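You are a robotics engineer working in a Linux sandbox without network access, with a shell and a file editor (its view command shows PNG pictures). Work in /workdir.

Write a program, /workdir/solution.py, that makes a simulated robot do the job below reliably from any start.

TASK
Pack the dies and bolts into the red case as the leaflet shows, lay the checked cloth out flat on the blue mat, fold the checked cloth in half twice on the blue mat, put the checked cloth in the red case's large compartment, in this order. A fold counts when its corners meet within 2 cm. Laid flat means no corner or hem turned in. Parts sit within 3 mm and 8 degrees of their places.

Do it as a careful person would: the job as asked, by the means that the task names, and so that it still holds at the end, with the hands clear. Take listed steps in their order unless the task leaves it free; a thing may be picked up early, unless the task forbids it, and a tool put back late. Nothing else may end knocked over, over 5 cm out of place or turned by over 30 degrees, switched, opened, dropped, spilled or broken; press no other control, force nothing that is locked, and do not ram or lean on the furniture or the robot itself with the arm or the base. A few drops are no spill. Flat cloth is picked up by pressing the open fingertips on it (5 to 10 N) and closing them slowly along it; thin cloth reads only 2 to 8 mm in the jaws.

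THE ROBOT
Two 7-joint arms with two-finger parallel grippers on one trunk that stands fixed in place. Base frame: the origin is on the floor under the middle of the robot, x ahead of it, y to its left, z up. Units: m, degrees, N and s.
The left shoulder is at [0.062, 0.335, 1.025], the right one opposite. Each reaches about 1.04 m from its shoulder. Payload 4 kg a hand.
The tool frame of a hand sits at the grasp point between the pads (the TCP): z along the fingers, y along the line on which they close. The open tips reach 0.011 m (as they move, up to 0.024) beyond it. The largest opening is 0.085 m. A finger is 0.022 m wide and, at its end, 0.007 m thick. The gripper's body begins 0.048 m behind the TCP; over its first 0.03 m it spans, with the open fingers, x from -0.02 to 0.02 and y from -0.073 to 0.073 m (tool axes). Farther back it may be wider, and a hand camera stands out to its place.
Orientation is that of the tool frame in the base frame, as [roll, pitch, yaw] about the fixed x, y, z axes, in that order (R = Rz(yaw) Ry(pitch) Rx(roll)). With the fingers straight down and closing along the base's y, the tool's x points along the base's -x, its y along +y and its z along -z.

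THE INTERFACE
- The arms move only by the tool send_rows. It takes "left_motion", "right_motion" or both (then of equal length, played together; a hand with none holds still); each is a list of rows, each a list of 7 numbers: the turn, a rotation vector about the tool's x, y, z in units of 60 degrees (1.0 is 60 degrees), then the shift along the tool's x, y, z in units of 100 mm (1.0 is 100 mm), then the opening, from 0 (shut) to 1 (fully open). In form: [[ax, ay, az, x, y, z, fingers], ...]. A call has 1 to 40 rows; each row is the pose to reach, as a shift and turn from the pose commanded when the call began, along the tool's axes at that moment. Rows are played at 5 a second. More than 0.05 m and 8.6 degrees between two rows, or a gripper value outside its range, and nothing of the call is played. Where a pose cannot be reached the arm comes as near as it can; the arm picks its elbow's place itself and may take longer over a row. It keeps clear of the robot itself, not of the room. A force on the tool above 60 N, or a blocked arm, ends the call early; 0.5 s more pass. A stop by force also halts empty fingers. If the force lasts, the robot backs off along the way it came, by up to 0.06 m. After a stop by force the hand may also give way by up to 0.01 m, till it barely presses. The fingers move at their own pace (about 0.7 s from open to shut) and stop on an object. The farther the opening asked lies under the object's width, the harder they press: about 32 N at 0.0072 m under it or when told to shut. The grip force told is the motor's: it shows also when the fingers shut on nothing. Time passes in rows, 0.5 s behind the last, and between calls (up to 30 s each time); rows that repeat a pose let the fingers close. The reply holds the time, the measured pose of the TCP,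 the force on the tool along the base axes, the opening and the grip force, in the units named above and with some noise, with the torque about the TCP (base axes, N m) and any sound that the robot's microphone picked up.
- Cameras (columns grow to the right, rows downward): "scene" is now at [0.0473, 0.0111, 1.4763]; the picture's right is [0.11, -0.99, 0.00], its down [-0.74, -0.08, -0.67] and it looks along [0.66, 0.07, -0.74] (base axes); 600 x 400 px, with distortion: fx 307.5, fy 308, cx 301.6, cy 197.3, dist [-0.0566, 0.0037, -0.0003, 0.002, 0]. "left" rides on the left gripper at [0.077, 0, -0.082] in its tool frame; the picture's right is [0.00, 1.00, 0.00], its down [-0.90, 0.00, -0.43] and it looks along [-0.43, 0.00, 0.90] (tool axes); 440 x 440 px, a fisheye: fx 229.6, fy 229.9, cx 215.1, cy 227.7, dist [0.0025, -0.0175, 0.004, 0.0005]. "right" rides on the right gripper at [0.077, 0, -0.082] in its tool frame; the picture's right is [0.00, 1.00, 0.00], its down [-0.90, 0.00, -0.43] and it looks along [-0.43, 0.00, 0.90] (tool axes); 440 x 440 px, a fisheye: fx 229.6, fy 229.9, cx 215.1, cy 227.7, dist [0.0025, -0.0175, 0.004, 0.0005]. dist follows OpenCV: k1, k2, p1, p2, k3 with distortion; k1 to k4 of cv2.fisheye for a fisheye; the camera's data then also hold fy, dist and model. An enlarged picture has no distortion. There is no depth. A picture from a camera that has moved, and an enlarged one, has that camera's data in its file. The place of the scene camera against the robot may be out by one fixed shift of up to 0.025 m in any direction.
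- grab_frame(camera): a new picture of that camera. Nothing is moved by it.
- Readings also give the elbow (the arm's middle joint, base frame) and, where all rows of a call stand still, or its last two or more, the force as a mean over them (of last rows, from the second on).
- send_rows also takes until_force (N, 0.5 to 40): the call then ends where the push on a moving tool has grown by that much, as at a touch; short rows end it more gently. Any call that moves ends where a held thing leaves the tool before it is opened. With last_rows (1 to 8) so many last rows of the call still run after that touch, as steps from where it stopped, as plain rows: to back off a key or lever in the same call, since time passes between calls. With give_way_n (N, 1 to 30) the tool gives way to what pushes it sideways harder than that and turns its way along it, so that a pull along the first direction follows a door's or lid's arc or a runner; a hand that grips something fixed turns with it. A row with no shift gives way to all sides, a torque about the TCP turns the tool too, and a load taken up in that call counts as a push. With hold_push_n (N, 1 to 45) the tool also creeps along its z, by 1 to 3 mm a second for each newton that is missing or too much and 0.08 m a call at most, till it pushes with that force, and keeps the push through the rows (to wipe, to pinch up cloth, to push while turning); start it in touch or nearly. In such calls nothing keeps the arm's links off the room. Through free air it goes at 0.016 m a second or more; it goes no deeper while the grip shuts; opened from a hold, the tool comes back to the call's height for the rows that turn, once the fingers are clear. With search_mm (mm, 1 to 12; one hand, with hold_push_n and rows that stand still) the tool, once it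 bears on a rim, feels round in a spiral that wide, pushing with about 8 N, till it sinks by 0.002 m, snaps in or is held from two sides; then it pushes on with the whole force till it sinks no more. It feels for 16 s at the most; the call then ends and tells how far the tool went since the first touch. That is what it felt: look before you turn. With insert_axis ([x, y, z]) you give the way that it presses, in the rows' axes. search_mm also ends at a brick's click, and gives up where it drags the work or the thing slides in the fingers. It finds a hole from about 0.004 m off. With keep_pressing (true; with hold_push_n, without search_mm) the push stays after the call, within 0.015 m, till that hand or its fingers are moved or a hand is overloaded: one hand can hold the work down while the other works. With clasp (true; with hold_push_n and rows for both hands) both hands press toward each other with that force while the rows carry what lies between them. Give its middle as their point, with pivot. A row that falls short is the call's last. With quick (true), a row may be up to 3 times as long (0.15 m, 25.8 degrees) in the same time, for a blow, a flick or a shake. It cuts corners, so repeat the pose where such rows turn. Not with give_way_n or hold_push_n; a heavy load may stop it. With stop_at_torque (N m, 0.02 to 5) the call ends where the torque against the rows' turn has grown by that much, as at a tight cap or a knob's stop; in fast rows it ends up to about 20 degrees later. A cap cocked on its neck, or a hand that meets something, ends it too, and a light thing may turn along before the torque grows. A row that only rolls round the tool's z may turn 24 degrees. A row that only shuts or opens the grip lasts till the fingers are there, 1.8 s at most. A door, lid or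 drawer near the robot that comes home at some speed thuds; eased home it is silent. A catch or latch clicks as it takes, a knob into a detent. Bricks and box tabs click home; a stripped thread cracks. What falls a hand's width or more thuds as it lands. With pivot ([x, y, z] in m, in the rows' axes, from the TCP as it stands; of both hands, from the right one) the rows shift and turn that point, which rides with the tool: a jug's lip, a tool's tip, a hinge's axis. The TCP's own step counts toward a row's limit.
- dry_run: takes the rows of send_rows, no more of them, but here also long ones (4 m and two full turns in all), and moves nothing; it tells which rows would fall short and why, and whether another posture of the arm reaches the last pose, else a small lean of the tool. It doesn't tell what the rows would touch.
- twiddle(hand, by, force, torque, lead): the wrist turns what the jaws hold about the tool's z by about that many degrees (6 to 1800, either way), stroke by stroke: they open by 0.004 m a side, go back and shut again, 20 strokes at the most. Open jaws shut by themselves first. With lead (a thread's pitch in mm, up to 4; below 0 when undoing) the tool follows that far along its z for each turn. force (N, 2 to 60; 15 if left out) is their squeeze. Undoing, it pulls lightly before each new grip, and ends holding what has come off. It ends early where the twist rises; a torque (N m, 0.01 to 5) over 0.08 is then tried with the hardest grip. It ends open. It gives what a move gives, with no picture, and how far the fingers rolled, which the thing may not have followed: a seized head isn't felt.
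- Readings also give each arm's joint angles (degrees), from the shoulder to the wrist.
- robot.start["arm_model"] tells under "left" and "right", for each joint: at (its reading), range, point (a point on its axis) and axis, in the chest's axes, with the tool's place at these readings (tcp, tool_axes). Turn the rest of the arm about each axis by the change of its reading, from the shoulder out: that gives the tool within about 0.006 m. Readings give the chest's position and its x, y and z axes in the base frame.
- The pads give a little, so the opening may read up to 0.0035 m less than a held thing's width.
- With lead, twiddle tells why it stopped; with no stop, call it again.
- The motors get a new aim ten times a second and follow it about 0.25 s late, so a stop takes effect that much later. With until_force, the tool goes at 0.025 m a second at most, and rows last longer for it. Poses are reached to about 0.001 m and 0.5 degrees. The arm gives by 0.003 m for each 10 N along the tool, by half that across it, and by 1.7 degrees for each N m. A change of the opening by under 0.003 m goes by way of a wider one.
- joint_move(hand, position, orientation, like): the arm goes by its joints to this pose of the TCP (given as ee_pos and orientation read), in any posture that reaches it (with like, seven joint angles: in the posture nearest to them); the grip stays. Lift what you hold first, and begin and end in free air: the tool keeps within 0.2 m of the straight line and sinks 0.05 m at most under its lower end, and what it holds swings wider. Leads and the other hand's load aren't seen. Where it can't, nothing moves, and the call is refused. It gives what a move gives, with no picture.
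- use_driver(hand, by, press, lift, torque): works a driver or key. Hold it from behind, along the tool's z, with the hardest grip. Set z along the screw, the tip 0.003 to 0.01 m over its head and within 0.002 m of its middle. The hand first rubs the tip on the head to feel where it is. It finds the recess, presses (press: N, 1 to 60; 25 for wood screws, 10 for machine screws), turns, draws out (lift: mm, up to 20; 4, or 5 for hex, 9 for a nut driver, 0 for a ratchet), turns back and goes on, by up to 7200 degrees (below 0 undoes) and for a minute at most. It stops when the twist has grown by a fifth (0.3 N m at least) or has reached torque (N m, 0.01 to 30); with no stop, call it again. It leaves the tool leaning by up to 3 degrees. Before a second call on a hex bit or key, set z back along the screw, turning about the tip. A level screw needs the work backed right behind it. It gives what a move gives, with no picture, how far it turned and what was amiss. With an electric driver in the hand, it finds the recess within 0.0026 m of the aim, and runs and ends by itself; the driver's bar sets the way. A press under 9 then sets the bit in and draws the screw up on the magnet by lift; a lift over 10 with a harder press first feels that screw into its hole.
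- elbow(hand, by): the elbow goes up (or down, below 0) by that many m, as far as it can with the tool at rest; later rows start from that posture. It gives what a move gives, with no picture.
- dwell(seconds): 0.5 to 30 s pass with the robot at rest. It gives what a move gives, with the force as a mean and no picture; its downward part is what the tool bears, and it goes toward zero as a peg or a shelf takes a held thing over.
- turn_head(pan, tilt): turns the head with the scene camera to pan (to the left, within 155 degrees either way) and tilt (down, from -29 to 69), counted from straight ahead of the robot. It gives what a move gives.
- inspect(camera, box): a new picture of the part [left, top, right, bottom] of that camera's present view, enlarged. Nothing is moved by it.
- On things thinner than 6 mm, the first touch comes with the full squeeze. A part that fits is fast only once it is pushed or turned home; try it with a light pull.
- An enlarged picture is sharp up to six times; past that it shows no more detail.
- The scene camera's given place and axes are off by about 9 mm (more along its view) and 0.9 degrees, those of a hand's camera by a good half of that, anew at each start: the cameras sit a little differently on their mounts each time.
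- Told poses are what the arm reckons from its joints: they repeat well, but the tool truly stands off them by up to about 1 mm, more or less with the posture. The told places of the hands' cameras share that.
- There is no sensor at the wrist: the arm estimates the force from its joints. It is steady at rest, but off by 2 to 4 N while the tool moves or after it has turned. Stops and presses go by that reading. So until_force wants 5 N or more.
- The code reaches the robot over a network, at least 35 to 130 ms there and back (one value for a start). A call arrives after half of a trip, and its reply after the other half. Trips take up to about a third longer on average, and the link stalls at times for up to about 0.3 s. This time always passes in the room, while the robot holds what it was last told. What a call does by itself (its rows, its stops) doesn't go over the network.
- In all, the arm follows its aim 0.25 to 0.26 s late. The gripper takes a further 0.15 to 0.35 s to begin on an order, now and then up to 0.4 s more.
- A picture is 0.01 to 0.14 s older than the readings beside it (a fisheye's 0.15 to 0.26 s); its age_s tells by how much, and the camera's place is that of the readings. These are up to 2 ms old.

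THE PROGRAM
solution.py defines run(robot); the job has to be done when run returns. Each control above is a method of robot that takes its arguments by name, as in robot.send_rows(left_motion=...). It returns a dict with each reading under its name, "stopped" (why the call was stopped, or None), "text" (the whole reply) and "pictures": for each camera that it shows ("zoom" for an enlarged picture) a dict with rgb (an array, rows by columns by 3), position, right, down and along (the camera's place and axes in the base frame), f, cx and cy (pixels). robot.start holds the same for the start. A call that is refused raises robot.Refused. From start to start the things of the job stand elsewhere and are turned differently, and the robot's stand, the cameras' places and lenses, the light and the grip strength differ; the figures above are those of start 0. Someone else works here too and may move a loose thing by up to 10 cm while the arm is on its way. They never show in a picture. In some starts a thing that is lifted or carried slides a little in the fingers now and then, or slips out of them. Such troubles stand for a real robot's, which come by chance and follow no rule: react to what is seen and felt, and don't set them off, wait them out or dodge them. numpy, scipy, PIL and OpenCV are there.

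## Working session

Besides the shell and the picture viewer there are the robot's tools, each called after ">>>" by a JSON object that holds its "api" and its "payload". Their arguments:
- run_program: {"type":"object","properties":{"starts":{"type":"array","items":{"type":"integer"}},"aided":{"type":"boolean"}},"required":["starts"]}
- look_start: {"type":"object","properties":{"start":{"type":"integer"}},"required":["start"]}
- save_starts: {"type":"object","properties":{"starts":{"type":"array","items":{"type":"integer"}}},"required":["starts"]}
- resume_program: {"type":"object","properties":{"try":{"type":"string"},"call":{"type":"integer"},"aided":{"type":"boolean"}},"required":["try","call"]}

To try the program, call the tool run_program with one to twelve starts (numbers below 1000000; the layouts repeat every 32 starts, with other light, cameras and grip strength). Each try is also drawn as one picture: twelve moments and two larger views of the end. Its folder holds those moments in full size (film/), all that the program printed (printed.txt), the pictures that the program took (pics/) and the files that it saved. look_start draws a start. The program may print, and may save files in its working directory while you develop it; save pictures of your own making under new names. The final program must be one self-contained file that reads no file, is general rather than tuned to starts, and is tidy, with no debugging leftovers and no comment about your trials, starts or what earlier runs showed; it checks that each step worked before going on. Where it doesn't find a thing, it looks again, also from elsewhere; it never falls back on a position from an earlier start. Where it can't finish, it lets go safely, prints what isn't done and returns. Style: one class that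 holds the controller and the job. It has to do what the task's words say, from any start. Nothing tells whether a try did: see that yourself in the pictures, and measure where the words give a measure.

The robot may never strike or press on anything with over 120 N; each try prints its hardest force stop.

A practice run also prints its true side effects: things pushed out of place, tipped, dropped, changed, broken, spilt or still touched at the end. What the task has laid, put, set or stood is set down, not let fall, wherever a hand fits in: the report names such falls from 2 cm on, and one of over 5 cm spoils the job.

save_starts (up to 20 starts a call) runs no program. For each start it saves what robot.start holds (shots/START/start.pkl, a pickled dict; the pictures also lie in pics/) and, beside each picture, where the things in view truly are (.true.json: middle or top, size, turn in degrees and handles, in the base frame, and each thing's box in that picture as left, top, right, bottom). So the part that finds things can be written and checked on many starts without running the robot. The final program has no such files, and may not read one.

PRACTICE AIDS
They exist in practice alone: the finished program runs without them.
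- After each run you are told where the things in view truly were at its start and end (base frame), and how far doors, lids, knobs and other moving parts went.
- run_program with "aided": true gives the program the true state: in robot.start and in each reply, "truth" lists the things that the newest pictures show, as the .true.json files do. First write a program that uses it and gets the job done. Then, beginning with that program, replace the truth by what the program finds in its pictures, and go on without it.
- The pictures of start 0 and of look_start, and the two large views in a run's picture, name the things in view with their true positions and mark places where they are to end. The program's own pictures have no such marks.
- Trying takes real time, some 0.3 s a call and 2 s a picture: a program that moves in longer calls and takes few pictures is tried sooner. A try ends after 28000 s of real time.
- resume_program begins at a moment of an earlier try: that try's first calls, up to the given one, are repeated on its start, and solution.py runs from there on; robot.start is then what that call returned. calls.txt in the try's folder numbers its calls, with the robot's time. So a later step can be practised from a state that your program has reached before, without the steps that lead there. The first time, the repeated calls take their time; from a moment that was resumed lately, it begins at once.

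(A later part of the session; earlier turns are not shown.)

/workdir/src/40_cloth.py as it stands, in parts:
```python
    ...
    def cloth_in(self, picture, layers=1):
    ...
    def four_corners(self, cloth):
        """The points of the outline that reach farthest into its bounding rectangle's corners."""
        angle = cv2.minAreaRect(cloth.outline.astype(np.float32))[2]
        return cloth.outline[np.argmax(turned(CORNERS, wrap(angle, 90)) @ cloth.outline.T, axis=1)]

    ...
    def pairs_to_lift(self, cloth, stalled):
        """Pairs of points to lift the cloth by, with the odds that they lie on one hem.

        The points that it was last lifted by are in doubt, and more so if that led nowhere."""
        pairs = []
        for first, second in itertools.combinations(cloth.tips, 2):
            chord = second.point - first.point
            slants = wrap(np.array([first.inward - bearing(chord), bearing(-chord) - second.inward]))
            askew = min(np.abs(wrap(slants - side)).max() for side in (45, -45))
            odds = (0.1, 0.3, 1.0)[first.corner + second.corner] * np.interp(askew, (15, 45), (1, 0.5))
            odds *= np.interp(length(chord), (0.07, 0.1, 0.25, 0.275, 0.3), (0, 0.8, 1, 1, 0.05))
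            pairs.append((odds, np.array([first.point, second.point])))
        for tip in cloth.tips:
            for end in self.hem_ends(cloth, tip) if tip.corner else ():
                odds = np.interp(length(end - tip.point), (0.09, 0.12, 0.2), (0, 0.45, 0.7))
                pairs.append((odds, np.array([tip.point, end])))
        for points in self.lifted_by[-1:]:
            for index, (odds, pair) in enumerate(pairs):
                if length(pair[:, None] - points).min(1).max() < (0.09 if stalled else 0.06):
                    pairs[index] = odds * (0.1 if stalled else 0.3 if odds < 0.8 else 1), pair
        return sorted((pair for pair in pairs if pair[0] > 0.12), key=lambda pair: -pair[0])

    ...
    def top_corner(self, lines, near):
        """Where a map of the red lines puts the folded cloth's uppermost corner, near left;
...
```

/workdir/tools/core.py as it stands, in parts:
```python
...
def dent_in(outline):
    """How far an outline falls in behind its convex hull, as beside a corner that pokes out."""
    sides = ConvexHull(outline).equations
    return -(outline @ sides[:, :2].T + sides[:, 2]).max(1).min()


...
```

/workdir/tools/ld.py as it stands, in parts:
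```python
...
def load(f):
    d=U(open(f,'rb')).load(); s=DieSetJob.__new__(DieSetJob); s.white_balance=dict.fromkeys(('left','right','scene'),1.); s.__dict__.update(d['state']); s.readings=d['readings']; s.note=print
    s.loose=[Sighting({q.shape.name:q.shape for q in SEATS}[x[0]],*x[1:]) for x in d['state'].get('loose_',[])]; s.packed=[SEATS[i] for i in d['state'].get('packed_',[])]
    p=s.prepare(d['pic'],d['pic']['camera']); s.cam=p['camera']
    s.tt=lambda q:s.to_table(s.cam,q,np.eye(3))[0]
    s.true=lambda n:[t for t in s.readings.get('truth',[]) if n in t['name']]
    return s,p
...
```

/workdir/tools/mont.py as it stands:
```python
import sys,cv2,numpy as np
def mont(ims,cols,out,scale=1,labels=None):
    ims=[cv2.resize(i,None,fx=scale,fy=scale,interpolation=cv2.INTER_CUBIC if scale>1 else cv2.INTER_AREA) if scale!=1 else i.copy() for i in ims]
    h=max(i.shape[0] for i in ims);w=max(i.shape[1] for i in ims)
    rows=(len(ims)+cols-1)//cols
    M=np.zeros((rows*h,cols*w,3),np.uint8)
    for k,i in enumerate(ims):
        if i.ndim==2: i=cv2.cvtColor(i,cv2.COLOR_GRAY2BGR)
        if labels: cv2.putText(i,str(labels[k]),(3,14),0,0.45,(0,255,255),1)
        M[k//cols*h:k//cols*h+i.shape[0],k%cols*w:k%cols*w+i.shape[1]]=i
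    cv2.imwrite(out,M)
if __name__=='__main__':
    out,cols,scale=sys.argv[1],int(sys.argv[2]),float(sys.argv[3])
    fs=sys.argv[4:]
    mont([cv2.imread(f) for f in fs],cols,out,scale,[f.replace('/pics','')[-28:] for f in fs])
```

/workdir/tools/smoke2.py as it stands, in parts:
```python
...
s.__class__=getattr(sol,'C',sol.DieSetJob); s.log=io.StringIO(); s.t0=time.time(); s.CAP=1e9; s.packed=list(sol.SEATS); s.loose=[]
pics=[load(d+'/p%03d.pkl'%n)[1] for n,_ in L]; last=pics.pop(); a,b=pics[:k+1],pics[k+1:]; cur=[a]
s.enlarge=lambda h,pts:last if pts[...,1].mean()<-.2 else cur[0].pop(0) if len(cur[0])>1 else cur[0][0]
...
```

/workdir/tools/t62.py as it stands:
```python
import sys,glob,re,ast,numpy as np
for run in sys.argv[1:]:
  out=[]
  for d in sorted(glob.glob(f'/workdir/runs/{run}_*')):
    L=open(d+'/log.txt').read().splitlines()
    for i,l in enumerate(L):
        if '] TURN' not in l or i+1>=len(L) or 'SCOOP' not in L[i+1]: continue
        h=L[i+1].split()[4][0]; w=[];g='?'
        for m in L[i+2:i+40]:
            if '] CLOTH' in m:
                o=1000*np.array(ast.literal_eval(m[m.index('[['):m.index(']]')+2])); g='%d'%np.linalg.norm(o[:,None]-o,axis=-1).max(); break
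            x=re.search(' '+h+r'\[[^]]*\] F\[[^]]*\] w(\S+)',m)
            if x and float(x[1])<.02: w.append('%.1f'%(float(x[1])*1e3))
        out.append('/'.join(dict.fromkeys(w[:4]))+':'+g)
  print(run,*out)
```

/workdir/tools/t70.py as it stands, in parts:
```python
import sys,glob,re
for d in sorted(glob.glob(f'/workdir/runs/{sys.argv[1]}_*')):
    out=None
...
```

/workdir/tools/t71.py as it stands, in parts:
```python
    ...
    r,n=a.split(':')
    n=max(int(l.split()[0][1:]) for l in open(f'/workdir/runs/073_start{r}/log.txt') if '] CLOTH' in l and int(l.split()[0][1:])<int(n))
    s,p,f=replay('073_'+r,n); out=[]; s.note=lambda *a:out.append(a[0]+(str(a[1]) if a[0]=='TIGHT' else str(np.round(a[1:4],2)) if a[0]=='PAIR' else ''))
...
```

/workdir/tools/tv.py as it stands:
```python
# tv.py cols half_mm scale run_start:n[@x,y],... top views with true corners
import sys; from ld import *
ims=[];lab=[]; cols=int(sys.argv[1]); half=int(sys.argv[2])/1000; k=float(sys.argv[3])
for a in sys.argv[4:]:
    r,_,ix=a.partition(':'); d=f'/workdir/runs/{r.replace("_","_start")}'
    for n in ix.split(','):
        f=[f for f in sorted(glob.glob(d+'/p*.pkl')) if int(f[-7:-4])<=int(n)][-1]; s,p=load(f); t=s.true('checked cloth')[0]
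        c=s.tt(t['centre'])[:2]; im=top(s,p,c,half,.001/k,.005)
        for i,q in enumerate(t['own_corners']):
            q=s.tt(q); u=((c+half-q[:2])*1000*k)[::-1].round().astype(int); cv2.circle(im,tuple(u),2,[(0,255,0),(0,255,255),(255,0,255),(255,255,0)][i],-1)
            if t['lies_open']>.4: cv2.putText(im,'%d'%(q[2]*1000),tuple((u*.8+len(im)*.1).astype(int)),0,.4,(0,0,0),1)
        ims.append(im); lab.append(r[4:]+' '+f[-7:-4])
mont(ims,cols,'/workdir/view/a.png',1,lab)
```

```bash
cd /workdir; cat src/35_pack.py | cut -c1-170; grep -c "" solution.py; grep -v "self.note" solution.py | awk 'length>110' | wc -l;  grep -v "self.note" solution.py | awk 'length>100' | wc -l
```

```text
    # ------------------------------------------------------------------ packing the parts

    def obstacles(self):
        """What stands on the table, as rows (x, y, radius, height) of upright cylinders."""
        rows = [(*point[:2], shape.radius, point[Z] + shape.radius * length(axis[:2]))
                for shape, base, axis, _ in self.loose + self.packed_parts()
                for point in np.linspace(base, base + axis * shape.height, 3)]
        rows += [(*point[:2], 0.002, point[Z]) for point in self.case_walls()[0][::3]]
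        rows += [(*self.in_case(seat.place)[:2], BUSH_RADIUS, self.case[Z] + seat.height)
                 for seat in self.waiting_seats(BOLT)]
        rows += [(*point, 0.002, 0.025) for point in self.fixtures]
        rows += [(*point, 0.012, 0.02) for point in self.heap]
        return np.array(rows)

    def clearance(self, balls, radii):
        """The room that each of some sets of balls leaves to the things on the table, up to 5 cm."""
        things, level = self.obstacles(), balls[..., :2].reshape(-1, 2)
        things = things[length(things[:, :2] - things[:, :2].clip(level.min(0), level.max(0))) < 0.07]
        aside = np.maximum(length(balls[..., None, :2] - things[:, :2]) - things[:, 2], 0)
        above = np.maximum(balls[..., None, Z] - things[:, 3], 0)
        return (np.hypot(aside, above) - np.asarray(radii)[:, None]).min((-1, -2), initial=0.05)

    def gripping(self, seen, headings, pitches):
        """Rows of poses with the open fingers round a part, clear of the end that goes into the case."""
        shape, base, axis, _ = seen
        ahead = direction(headings) * 0.0075 * np.clip(np.divide(pitches, 20), -1, 1)[..., None]
        ahead = ahead * np.cos(np.radians(pitches))[..., None]
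        if axis[Z] > 0.7:
            point = base + axis * (0.031 if shape == BOLT else 0.010)
        else:
            point = base + axis * (0.039 if shape == BOLT else shape.height * 0.6)
            point[Z] = max(point[Z] - 0.009, self.floor_at(point[:2]) + 0.001)
        return touching(point + at_height(ahead, 0), headings, pitches, 0, 2 * shape.radius + 0.016)

    def placing(self, hold, points, headings, pitches, gap=0.0):
        """Rows of poses that bring a held part's lower end to points."""
        poses = np.column_stack(np.broadcast_arrays(0, 0, 0, headings, pitches, 0, gap)).astype(float)
        poses[:, :3] = points - (tool_axes(poses) @ hold[..., None])[..., 0]
        return poses

    def awkwardness(self, hand, poses, room, steepest):
        """A cost for rows of poses at a part; infinite where the arm cannot take them.

        After setbacks chance has a say, so that the same try is not made over and over."""
        cramped = np.maximum(1 - self.clearance(self.hand_balls(poses), HAND_BALLS[:, -1]) / room, 0)
        costs = 0.5 * np.abs(poses[:, PITCH] - 24) + 0.1 * np.abs(self.winding(hand, poses)) + 80 * cramped ** 2
        costs += self.chance.uniform(0, min(10 * self.setbacks, 40), len(poses))
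        usable = self.usable(hand, poses, 0.008) & self.usable(hand, changed(poses, UP * 0.06), 0.008)
        return np.where(usable & (poses[:, PITCH] > -43) & (poses[:, PITCH] < steepest), costs, np.inf)

    def plan_move(self, hand, seen, base, axis, steepest):
        """The cost of taking a part to a place, the grip for it, and the hand's heading and pitch there.

        A part is stood up or laid down by changing the hand's pitch on the way."""
        options = [(np.inf, None, None)]
        pitches, around = np.arange(-42, 66, 6.0), np.arange(-150, 151, 15.0)
        for first, last in itertools.product(*({1, -1} if abs(a[Z]) < 0.95 else {0} for a in (seen.axis, axis))):
            tables, tilts = [], []
            for side, (point, along) in zip((first, last), (seen[1:3], (base, axis))):
                headings = [bearing(side * along)] if side else self.outward(hand, point) + around
                tables.append(combinations(headings, pitches).T)
                tilts.append(side * np.degrees(np.arccos(along[Z])) if side else 180 * (along[Z] < 0))
            tilting = wrap(tilts[0] - tilts[1])
            if abs(tilting) > 110:
                continue
            grips = self.gripping(seen, *tables[0])
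            holds = ((seen.base - grips[:, :3])[:, None] @ tool_axes(grips))[:len(pitches), 0]
            holds = np.tile(holds, (tables[1].shape[1] // len(pitches), 1))
            ends = self.placing(holds, base, tables[1][0], tables[1][1] + tilting, 2 * seen.shape.radius + 0.005)
            costs = [self.awkwardness(hand, *wishes).reshape(-1, len(pitches))
                     for wishes in ((grips, 0.012, 67), (ends, 0.005, steepest))]
            pitch = np.argmin(costs[0].min(0) + costs[1].min(0))
            grip = costs[0][:, pitch].argmin() * len(pitches) + pitch
            turning = np.abs(self.winding(hand, ends[pitch::len(pitches)]) - self.winding(hand, grips[grip]))
            end = np.argmin(costs[1][:, pitch] + 0.04 * turning) * len(pitches) + pitch
            way = np.array([grips[grip], ends[end]])
            way[:, HEADING] = self.outward(hand, way) + self.winding(hand, way)
            overreach = max(length(self.wrists(hand, np.linspace(*way, 7))).max() - REACH[1], 0)
            options.append((costs[0].flat[grip] + costs[1].flat[end] + 3000 * overreach, grips[grip], ends[end]))
        return min(options, key=lambda option: option[0])

    def free_spot(self):
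        """A clear spot on the mat, near the robot, where a part can change hands."""
        wished = 0.09 * unit(sum(self.shoulder(hand)[:2] * length(self.shoulder(hand)) ** 4 for hand in HANDS))
        spots = at_height(level_grid((0, 0), MAT_HALF - 0.05, 0.01).reshape(-1, 2), 0)
        room = self.clearance(spots[:, None], [0.015])
        return spots[np.argmax(room - 0.1 * length(spots[:, :2] - wished + (0, 0.03)))] + UP * MAT_TOP

    def choose_move(self, seen, seat):
        """The hand, its grip, its last pose and the place for a part's next move toward its seat.

        Where the packing hand cannot take it straight there, it is first stood or laid on the mat.
        The answer is empty where no hand gets at the part."""
        spot = self.free_spot()
        hands = sorted(HANDS, key=lambda hand: hand != self.nearest_hand(seen.base))
        options = [(0, self.packer, self.in_case(seat.place, CASE_FLOOR), UP)] if seen.axis[Z] > 0.7 else []
        options += [(50, hand, spot, UP) for hand in hands]
        if seen.axis[Z] < 0.7:
            lying = unit(at_height(direction([150, 210, 90, 270, 30, 330]), self.resting_axes(seen.shape)[1][Z]))
            options += [(250 + 60 * axis[X], hand, spot + UP * seen.shape.drums[0][0], axis)
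                        for axis in lying for hand in hands]
        best = (np.inf,)
        for extra, hand, base, axis in options:
            if extra < best[0]:
                cost, grip, end = self.plan_move(hand, seen, base, axis, 67 if extra else 31)
                best = min(best, (cost + extra, hand, grip, end, base, extra == 0), key=lambda plan: plan[0])
        self.note("MOVE" if best[1:] else "TROUBLE no plan", seen.shape.name, np.round(best[0]), *best[1:])
        return best[1:]

    def close_up(self, hand, *points):
        return self.enlarge(hand, np.array(points)[:, None] + 0.035 * combinations((-1, 1), (-1, 1), (0, 1)))

    def holds(self, hand, shape):
        return any(abs(self.width(hand) - 2 * radius + 0.0007) < 0.0022 for radius, _, _ in shape.drums)

    def identify(self, picture, seen):
        """What a close picture shows near an earlier sighting: that part, another one, or None."""
        def refined(guess):
            turns = [UP * 15] if abs(guess.axis[Z]) < 0.95 else []
            guess = self.refine([picture], guess, twists(np.eye(3)[:2] * 0.012, turns), 3)
            return self.refine([picture], guess, twists(np.eye(3)[:2] * 0.003, turns))

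        found = [refined(seen)]
        if found[0].support < 0.46 or seen.axis[Z] < 0.7:
            kinds = [(shape, UP) for shape in SHAPES if self.waiting_seats(shape)]
            kinds += [(seen.shape, axis) for axis in self.resting_axes(seen.shape)]
            found += [refined(Sighting(shape, self.resting_bases(shape, axis, spot_of(seen)), axis, 0))
                      for shape, axis in kinds]
        best = max(found, key=lambda guess: guess.support + 0.015 * (guess.axis @ seen.axis > 0.93))
        self.note("CLOSE", best.shape.name, best.base, best.axis, [round(float(f.support), 2) for f in (found[0], best)])
        among_edges = self.floor_at(spot_of(best)) > MAT_TOP + 0.001
        return best if best.support > (0.43 if among_edges else 0.38) else None

    def pick_up(self, hand, seen, grip):
        """Looks closely at a part and takes it; returns it as held (in the tool frame), or None."""
        over = changed(grip, UP * (0.03 if seen.shape == BOLT else 0.05), gap=0.06)
        grazing = grip[PITCH] < -10
        self.take_turn(hand, self.viewpoint(hand, spot_of(seen), 0.13, 0.24, 0, 10) if grazing else over, 0.1)
        found = self.identify(self.close_up(hand, at_height(spot_of(seen), seen.base[Z])), seen)
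        if found is None or found.shape != seen.shape or found.axis @ seen.axis < 0.93:
            self.mirages.append(seen)
            self.correct(seen, found)
            return None
        if grazing:
            self.take_turn(hand, over, 0.1)
        grip = self.gripping(found, *grip[HEADING:ROLL, None])[0]
        self.move({hand: [changed(grip, z=self.pose(hand)[Z])] * 2 + [changed(grip, UP * 0.022)]}, 0.02)
        if not self.move({hand: [grip]}, 0.005, until_force=12):
            self.move({hand: [changed(grip, gap=gap) for gap in (2 * found.shape.radius, 0)]})
            if self.holds(hand, found.shape):
                pose = self.pose(hand)
                return found._replace(base=(found.base - pose[:3]) @ tool_axes(pose) * (1, 0, 1),
                                      axis=unit(found.axis @ tool_axes(pose) * (1, 0, 1)))
        self.release(hand)
        return None

    def correct(self, seen, found):
        """Notes what was found in a sighting's stead; two like parts will have been mixed up."""
        if found is not None:
            twins = [index for index, other in enumerate(self.loose) if other.shape == found.shape]
            if len(twins) >= len(self.waiting_seats(found.shape)):
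                index = min(twins, key=lambda index: self.loose[index].support)
                self.loose[index] = self.loose[index]._replace(shape=seen.shape)
            self.loose.append(found._replace(support=1))

    def release(self, hand):
        """Opens the fingers a little and draws them straight up."""
        pose = changed(self.pose(hand), gap=min(self.width(hand) + 0.006, OPEN))
        self.move({hand: [pose] * 3 + [changed(pose, UP * 0.045)]}, 0.015)

    def skimming(self, held, way):
        """A way for a held part, lifted only just over whatever lies beneath."""
        ends = way[:, None, :3] + (tool_axes(way) @ np.transpose([held.base, held.base + held.axis * 0.02])).mT
        rim = ends[:, :1] + at_height(direction(np.arange(0, 360, 30)) * (held.shape.radius + 0.012), 0)
        lifts = (np.arange(0.034, 0.075, 0.004)[:, None] - ends[:, :, Z].min(1))[..., None] * UP
        room = np.minimum(self.clearance(self.hand_balls(way) + lifts[:, :, None], HAND_BALLS[:, -1]) - 0.004,
                          self.clearance(np.concatenate([rim, ends], 1) + lifts[:, :, None], [0]))
        clear = np.vstack([room[:-1] > 0.004, np.ones(len(way), bool)])
        return changed(way, lifts[ndimage.maximum_filter1d(clear.argmax(0), 3), np.arange(len(way))])

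    def bring(self, hand, held, goal):
        """Carries a part to above a pose.  The hand turns and leans early or late, as suits the wrist."""
        now = self.pose(hand)
        change = self.unwound(hand, goal, now) - now
        shares = np.linspace(0, 1, int(length(change[:2]) / 0.03 + abs(change[HEADING]) / 30) + 3)[:, None]
        ways = [now + change * shares ** (going, going, 1, turning, leaning, 1, 1)
                for going, turning, leaning in ((1, 1, 1), (1, 4, 1), (4, 1, 4), (1, 1, 4))]
        ways = [self.skimming(held, self.within_reach(hand, way)) for way in ways]
        self.move({hand: [ways[0][0]]}, 0.015)
        self.go(*({hand: [*way[1:], way[-1]]} for way in ways), step=0.035)

    def lower(self, hand, held, base, end, depth):
        """Lowers a held part the last bit to a place; returns the height at which the hand should end."""
        over, down = (self.placing(held.base, base + UP * z, *end[HEADING:ROLL])[0] for z in (depth, -0.007))
        self.move({hand: [changed(over, z=max(over[Z], self.pose(hand)[Z])), over]}, 0.015)
        self.move({hand: [over, over, down]}, 0.0016, until_force=6)
        self.note("LOWER", (self.pose(hand) - changed(down, UP * 0.007))[:3].round(4))
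        return down[Z] + 0.007

    def feel_in(self, hand):
        """Lets a part that bears on a hole's rim feel its way in."""
        pose = self.pose(hand)
        self.move({hand: [pose] * 2}, hold_push_n=6, search_mm=3, insert_axis=(-UP @ tool_axes(pose)).tolist())
        self.note("FELT", (self.pose(hand) - pose)[:3].round(4))

    def check_hold(self, hand, held):
        """How a part sits in the fingers by now."""
        pose = self.pose(hand)
        axes = tool_axes(pose)
        seen = held._replace(base=pose[:3] + axes @ held.base, axis=axes @ held.axis)
        picture = self.close_up(hand, seen.base - UP * 0.005, seen.base + UP * 0.01)
        for reach, turn, blur in ((0.008, 20, 3), (0.002, 5, 1.2)):
            freedoms = twists(axes.T * [[reach], [0.001], [reach]], [axes[:, 1] * turn])
            seen = self.refine([picture], seen, freedoms, blur, 0.04)
        now = seen._replace(base=(seen.base - pose[:3]) @ axes, axis=seen.axis @ axes)
        self.note("HOLD", (now.base - held.base).round(4), np.degrees(np.cross(held.axis, now.axis)).round(1), round(now.support, 2))
        return now

    def insert(self, hand, held, seat, end):
        """Puts the held part into its seat, aiming by pictures of both; True once it is down.

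        The part is looked at over the plain compartment, and the seat from close behind it."""
        depth = seat.height - CASE_FLOOR
        back = at_height(direction(end[HEADING]) * -(held.shape.radius + seat.radius + 0.016), 0)
        for _ in range(3):
            plain = self.in_case((DIVIDER - 0.03, seat.place[Y] / 2), 0.03)
            self.bring(hand, held, self.placing(held.base, plain, *end[HEADING:ROLL])[0])
            if not self.holds(hand, held.shape):
                break
            held = self.check_hold(hand, held)
            if held.support < 0.22:
                break
            end[PITCH] = np.degrees(np.arctan2(held.axis[X], -held.axis[Z]))
            self.bring(hand, held, self.placing(held.base, self.in_case(seat.place, 0.03) + back, *end[HEADING:ROLL])[0])
            picture = self.close_up(hand, self.in_case(seat.place, 0.01))
            for reach, blur in ((0.006, 2.5), (0.001, 1.2)):
                support = self.fit_case([picture], [seat], twists(np.eye(3)[:2] * reach), blur)
            self.note("SEAT", self.case, round(support, 2))
            if support < 0.3 or not self.holds(hand, held.shape):
                break
            home = self.lower(hand, held, self.in_case(seat.place, CASE_FLOOR), end, depth + 0.004)
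            if 0.005 < self.pose(hand)[Z] - home < depth + 0.004:
                self.feel_in(hand)
            if self.pose(hand)[Z] - home < 0.005:
                if self.is_seated(seat, [self.close_up(hand, self.in_case(seat.place))]):
                    return True
        return False

    def set_down(self, hand, held, base, end):
        """Sets a held part down on the mat."""
        if self.holds(hand, held.shape):
            self.bring(hand, held, self.placing(held.base, base, *end[HEADING:ROLL])[0])
        if self.holds(hand, held.shape):
            self.lower(hand, held, base, end, 0.012)
            self.loose.append(held._replace(base=base, axis=tool_axes(end) @ held.axis))
        self.release(hand)

    def move_on(self, seen, seat):
        """Takes a part one move toward its seat."""
        self.loose = [other for other in self.loose if other is not seen]
        if seen.axis[Z] > 0.7 and seen.base[Z] < self.floor_at(seen.base[:2]) + 0.003:
            seen = seen._replace(base=at_height(seen.base, self.floor_at(seen.base[:2])))
        self.lost_at = seen.base[:2]
        if not (plan := self.choose_move(seen, seat)):
            self.mirages.append(seen)
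            return
        hand, grip, end, base, final = plan
        held = self.pick_up(hand, seen, grip)
        if held is None:
            return
        self.lost_at = base[:2]
        if not final:
            self.set_down(hand, held, base, end)
            return
        if self.insert(hand, held, seat, end):
            self.release(hand)
            self.packed.append(seat)
            self.setbacks = -1
        else:
            spot = self.free_spot()
            end[HEADING] = self.outward(hand, spot)
            self.set_down(hand, held, spot, end)
        if seat not in self.packed or not self.waiting_seats():
            self.check_case()

    def uncover(self):
        """Where the cloth hides or crowds a die, or half covers a bolt, it is drawn aside along
        the mat's far edge."""
        def crowded(seen, room):
            return (length(self.heap - seen.base[:2]) < seen.shape.radius + room).any()

        dies = [seen for seen in self.loose if seen.shape != BOLT and not crowded(seen, 0.008)]
        bolts = [seen for seen in self.loose if seen.shape == BOLT]
        missing = len(self.waiting_seats(BOLT)) - len(bolts)
        covered = any((seen.support < 0.45 or self.setbacks > 0) and crowded(seen, 0.025) for seen in bolts)
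        if covered or len(dies) + len(bolts) + missing * (self.setbacks < 1) < len(self.waiting_seats()):
            spot = self.find_heap()
            if spot[Y] > MAT_HALF[Y] / 2:
                self.trail_out(spot, np.array([0.11, -0.1]), -90)
            self.map_table()

    def pack_parts(self):
        """Packs the parts in the leaflet's order."""
        self.setbacks, self.mirages = min(self.setbacks, 1), []
        self.check_case()
        self.map_table()
        self.uncover()
        unseen = len(self.loose) < len(self.waiting_seats())
        while self.waiting_seats():
            seat = self.waiting_seats()[0]
            self.move_on(self.find_part(seat.shape), seat)
            self.setbacks += 1
            if unseen and self.setbacks > 1 and not self.loose:
                unseen = False
                self.uncover()
            if self.setbacks > 10:
                raise RuntimeError(f"the {seat.shape.name} does not go into its place")
2248
18
134
```

```bash
cd /workdir/tools; sed -i 's/(0.09 if stalled else 0.06)/(0.13 if stalled else 0.06)/' ../src/40_cloth.py; cat > t72.py <<'E'
from ld import *
import glob,re,sys,ast
import numpy as np
for d in sorted(glob.glob(f'/workdir/runs/{sys.argv[1]}_*')):
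    L=[l for l in open(d+'/log.txt') if '] CLOTH' in l or '] TURN' in l]
    for l,nx in zip(L,L[1:]):
        if 'TURN' not in nx or 'CLOTH' not in l: continue
        n=int(l.split()[0][1:]); o=np.array(ast.literal_eval(l[l.index('[['):l.index(']]')+2]))*1000
        s,p=load(d+'/p%03d.pkl'%n); s.note=lambda *a:0; c=s.cloth_in(p,2); k=s.four_corners(c)
        f=lambda v:'--' if v is None else ','.join('%d'%x for x in np.round(v))
        out=[]
        for side,corner in((1,k[1]),(-1,k[2])):
            m=np.array([1,side]); t=s.top_corner(c.lines[:,::side],corner*m)
            t=None if t is None else (t-corner*m)*1000
            q=o[o[:,1]*side>0]; q=q[np.argsort(q[:,2])]
            out+=['|',f(t)]+([f((v-(*corner*1000,0))*(1,side,1)) for v in q] if o[0,0]<5000 else [])
        print(d[-3:],n,*out)
E
(timeout 100 python3 t72.py 065 > /tmp/a.txt 2>&1) & (timeout 100 python3 t72.py 073 > /tmp/b.txt 2>&1); wait; cat /tmp/a.txt; paste -sd' ' /tmp/b.txt
```

```text
481 306 | 5,3 -2,3,3 11,-1,5 | -5,3 7,-1,8 0,-1,10
481 409 | -3,3 0,0,3 1,0,8 | -7,0 -2,-1,6 2,2,7
481 537 | -3,-3 -1,2,4 1,-12,18 | -3,3 -3,0,3 11,-2,3
483 577 | -1,6 11,8,3 1,1,6 | 1,1 4,-7,3 -1,1,4
484 437 | -6,-6 -2,1,5 4,-8,15 | -4,-21 -3,2,3 9,6,12
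485 707 | -1,0 -1,1,6 12,-8,10 | -3,0 -2,2,3 4,-15,13
490 349 | -1,0 0,3,3 0,1,3 | -3,2 -2,2,3 -3,-1,3
490 570 | -4,6 1,2,4 1,0,6 | -6,-1 0,3,4 1,-8,15
494 309 | -6,0 -2,3,3 0,-7,10 | -3,3 3,-3,5 1,-4,15
494 420 | -5,-2 -1,2,5 1,-8,15 | -6,3 2,-7,12 2,-3,14
496 330 | -7,-1 -2,3,3 1,-4,4 | -2,1 1,-6,3 -1,0,8
496 444 | -2,2 -1,2,5 -1,-2,6 | -3,4 -1,2,3 0,-2,3
496 608 | -3,2 2,0,11 7,-12,12 | -8,0 1,4,3 -3,0,4
498 433 | 0,2 0,0,3 0,3,6 | -3,0 -1,1,4 -1,-5,5
498 532 | -4,-4 -1,4,3 2,-1,7 | -6,5 -2,-2,3 0,0,6
499 383 | -5,3 -2,-2,3 -1,1,6 | -4,0 -1,3,3 2,-5,4
504 318 | -6,-1 1,3,4 4,-6,19 | -5,6 1,-1,3 0,0,4
504 429 | -7,-5 0,3,3 2,-6,4 | -6,1 2,-6,3 4,-2,13
504 544 | -1,2 3,3,5 5,-2,18 | 1,-1 0,0,5 2,-7,5
510 351 | 0,-3 4,-4,9 1,0,12 | -3,2 1,1,8 -2,-1,8
510 408 | 1,0 0,1,7 -1,-1,8 | 0,1 2,2,8 -1,-1,8
510 495 | 2,-3 9,-10,12 2,-2,14 | 0,2 6,2,6 -1,1,6
510 596 | -2,-2 -1,0,7 3,-13,8 | -2,1 -2,1,3 -4,-2,3
512 332 | -2,1 | 2,2 512 432 | 1,-1 | -7,1 512 583 | -4,-3 | 1,-2 514 349 | -4,-1 | -3,3 515 254 | -4,7 | -6,-5 516 308 | 3,-1 | 0,8 518 346 | -1,5 | 1,3 518 450 | -1,-1 | 5,11 519 289 | 5,3 | -2,3 519 583 | -4,4 | -3,-2 521 327 | -3,3 | 1,0 521 434 | -5,-2 | -2,4 521 585 | 0,2 | -4,3 524 290 | -4,0 | -4,7 524 397 | -2,2 | 7,6 524 469 | -3,-1 | -3,8 532 298 | -3,6 | -8,-4 532 448 | -3,1 | -5,1 534 277 | 2,1 | 1,1 534 375 | -4,5 | -5,1 534 536 | -5,1 | 1,0 539 280 | -4,6 | -8,-4 543 412 | -3,2 | -5,4 543 471 | -5,10 | -4,0
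```

```bash
cd /workdir; grep -c "IRON [12]" runs/*/log.txt | grep -v ":0" | tr '\n' ' '; grep -n "iron(" exp/*.py exp/src_0*/40_cloth.py | cut -c1-170 | head; cat > /tmp/i.py <<'E'
import glob,ast,numpy as np
for f in sorted(glob.glob('runs/*/log.txt')):
    last=None; ir=None
    for l in open(f):
        if '] IRON 2' in l or '] IRON 1' in l: ir=l.split('IRON')[1].strip()
        if '] CLOTH' in l and '[[' in l:
            o=(np.array(ast.literal_eval(l[l.index('[['):l.index(']]')+2]))*1000).round().astype(int)
            if ir and last is not None: print(f[5:17],ir,*['z%d>%d(%d,%d)'%(a[2],b[2],*((b-a)[:2]*np.sign(a[:2]))) for a,b in zip(last,o) if abs(b-a).max()<40])
            last=o; ir=None
E
python3 /tmp/i.py | head -40
```

```text
runs/051_start128/log.txt:8 runs/051_start131/log.txt:1 runs/051_start133/log.txt:3 runs/051_start138/log.txt:3 runs/051_start142/log.txt:3 runs/051_start146/log.txt:2 runs/051_start152/log.txt:1 exp/f2.py:8:    def iron(s,*a,**k):
exp/f2.py:9:        super().iron(*a,**k); gaps(s,'ironed')
exp/g4.py:38:    if iron: s.iron(corners[1], bearing(ahead) + 35, 4); s.mark('iron')
exp/w1.py:9:    def iron(self,*a): self.note('IRON',a[2]); return super().iron(*a)
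exp/src_050/40_cloth.py:430:    def iron(self, corner, outward, layers):
exp/src_050/40_cloth.py:462:                    self.iron(corner + 0.01 * direction(outward), outward, 1)
exp/src_050/40_cloth.py:531:            self.iron(corners[2], bearing(ahead) - 35, 4)
exp/src_051b/40_cloth.py:430:    def iron(self, corner, outward, layers):
exp/src_051b/40_cloth.py:462:                    self.iron(corner + 0.01 * direction(outward), outward, 1)
exp/src_051b/40_cloth.py:531:            self.iron(corners[2], bearing(ahead) - 35, 4)
051_start128 1 z3>3(9,36) z9>7(-14,29) z3>3(-31,-32)
051_start128 1 z3>3(0,0) z2>3(7,-2) z6>6(1,0) z3>3(0,0)
051_start128 1 z3>3(8,-15) z9>9(15,8) z13>14(-8,12) z3>3(-13,-12)
051_start128 1 z3>3(0,0) z3>3(3,-3) z17>17(0,0) z3>3(0,0)
051_start128 1 z12>12(0,0) z3>4(-2,-2) z9>9(0,0) z11>9(6,7)
051_start128 1 z12>12(-11,20) z3>3(10,21) z8>9(9,-19) z10>12(-7,-15)
051_start131 1 z3>3(-18,19) z3>3(-16,-19) z3>3(19,-22) z3>3(18,23)
051_start133 1 z13>13(-2,1) z11>10(-1,-1) z5>6(0,0) z3>3(4,1)
051_start133 1 z12>12(0,0) z10>10(0,0) z7>7(0,0) z5>4(4,0)
051_start133 1 z14>13(-21,27) z8>8(-25,-27) z6>5(25,-31) z5>5(24,28)
051_start138 1 z5>5(22,-24) z12>12(-21,-29) z8>7(-27,29) z2>2(24,17)
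051_start138 1 z4>4(5,-5) z11>11(-6,-8) z6>6(-8,7) z2>2(7,2)
051_start138 1 z4>4(0,-1) z12>12(-1,-1) z8>8(0,0) z3>2(0,-6)
051_start142 1 z3>3(0,0) z3>3(0,0) z9>9(0,0) z11>15(10,12)
051_start142 1 z8>3(-11,5) z3>3(15,-6) z8>8(11,-16) z14>15(-15,-16)
051_start142 1 z11>11(7,-10) z5>4(11,12) z3>3(-11,16) z13>13(-8,-11)
051_start146 1 z3>3(0,0) z3>3(4,-1) z7>7(0,0) z3>3(0,0)
051_start146 1 z3>3(0,0) z3>3(4,-2) z6>6(-1,0) z3>3(0,0)
051_start152 1 z6>6(0,0) z5>5(0,0) z4>4(4,1) z8>8(0,0)
```

```bash
cd /workdir/tools; python3 cg.py 065 | grep "@" | grep -v " R " | head -14 | cut -c1-100; python3 - <<'E'
from ld import *
import numpy as np,sys
for r,n in ((496,346),(504,445),(494,445),(504,560),(510,515)):
    s,p=load(f'/workdir/runs/065_start{r}/p{n}.pkl'); c=s.cloth_in(p,4)
    print(r,n,round(1e4*sys.modules[s.__module__].dent_in(c.outline)) if s.__module__ in sys.modules else round(1e4*s.cloth_in.__globals__['dent_in'](c.outline)),round(c.area/.265**2,3))
E
python3 t62.py 065 | cut -c1-120 | head -30; python3 tv.py 4 90 2.5 065_496:346 065_504:445 065_494:445 065_499:394
```

```text
      @317 -2,14,3 1,14,4 8,0,6 =17/17 off[-9,17],[-1,13] 
      @322 -2,10,3 2,7,5 7,0,6 =13/13 off[-4,0],[2,-3] 
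      @420 2,2,6 2,-4,13 6,-6,13 =8/13 off[1,-8],[3,-1] 
      @548 -1,-9,5 -6,7,7 -3,4,19 =16/19 off[-11,7],[-9,7] 
      @553 1,-12,6 -3,1,10 1,-4,20 =13/16 off[-7,-0],[-5,1]
      @360 0,-1,3 5,12,12 15,-14,17 =27/28 
      @581 -2,0,3 2,0,4 6,-10,18 =12/19 off[-4,-6],[-1,-1] 
      @322 3,9,3 -1,-11,6 -7,0,7 =20/20 off[-9,6],[-8,1] 
      @327 6,6,3 -1,-8,8 -1,-11,8 =18/19 off[-4,-3],[5,4] 
      @435 -1,-1,5 -15,16,6 -15,0,14 =22/22 off[-22,14],[-15,15] 
      @440 -12,10,6 -1,-2,8 -6,-11,12 =21/22 off[-15,2],[-11,10] 
      @445 -10,10,6 -1,-2,8 6,-12,12 =27/27 off[-8,1],[-9,10] 
      @341 -1,-3,4 28,9,8 8,-4,11 =31/31 off[0,2],[1,-2] 
      @346 -1,-3,4 8,-8,9 27,8,10 =30/30 off[-2,-3],[0,-2] 
496 346 93 0.244
504 445 126 0.24
494 445 82 0.252
504 560 58 0.245
510 515 26 0.257
065 4.0/2.8/6.8:17 3.7/2.8/5.6:13 3.1/2.8/6.8:19 2.4/5.2:120 8.4/2.7:? 8.8/8.4/6.7:161 3.1/2.8/6.7:28 7.6/5.9/3.1:19 3.6
```

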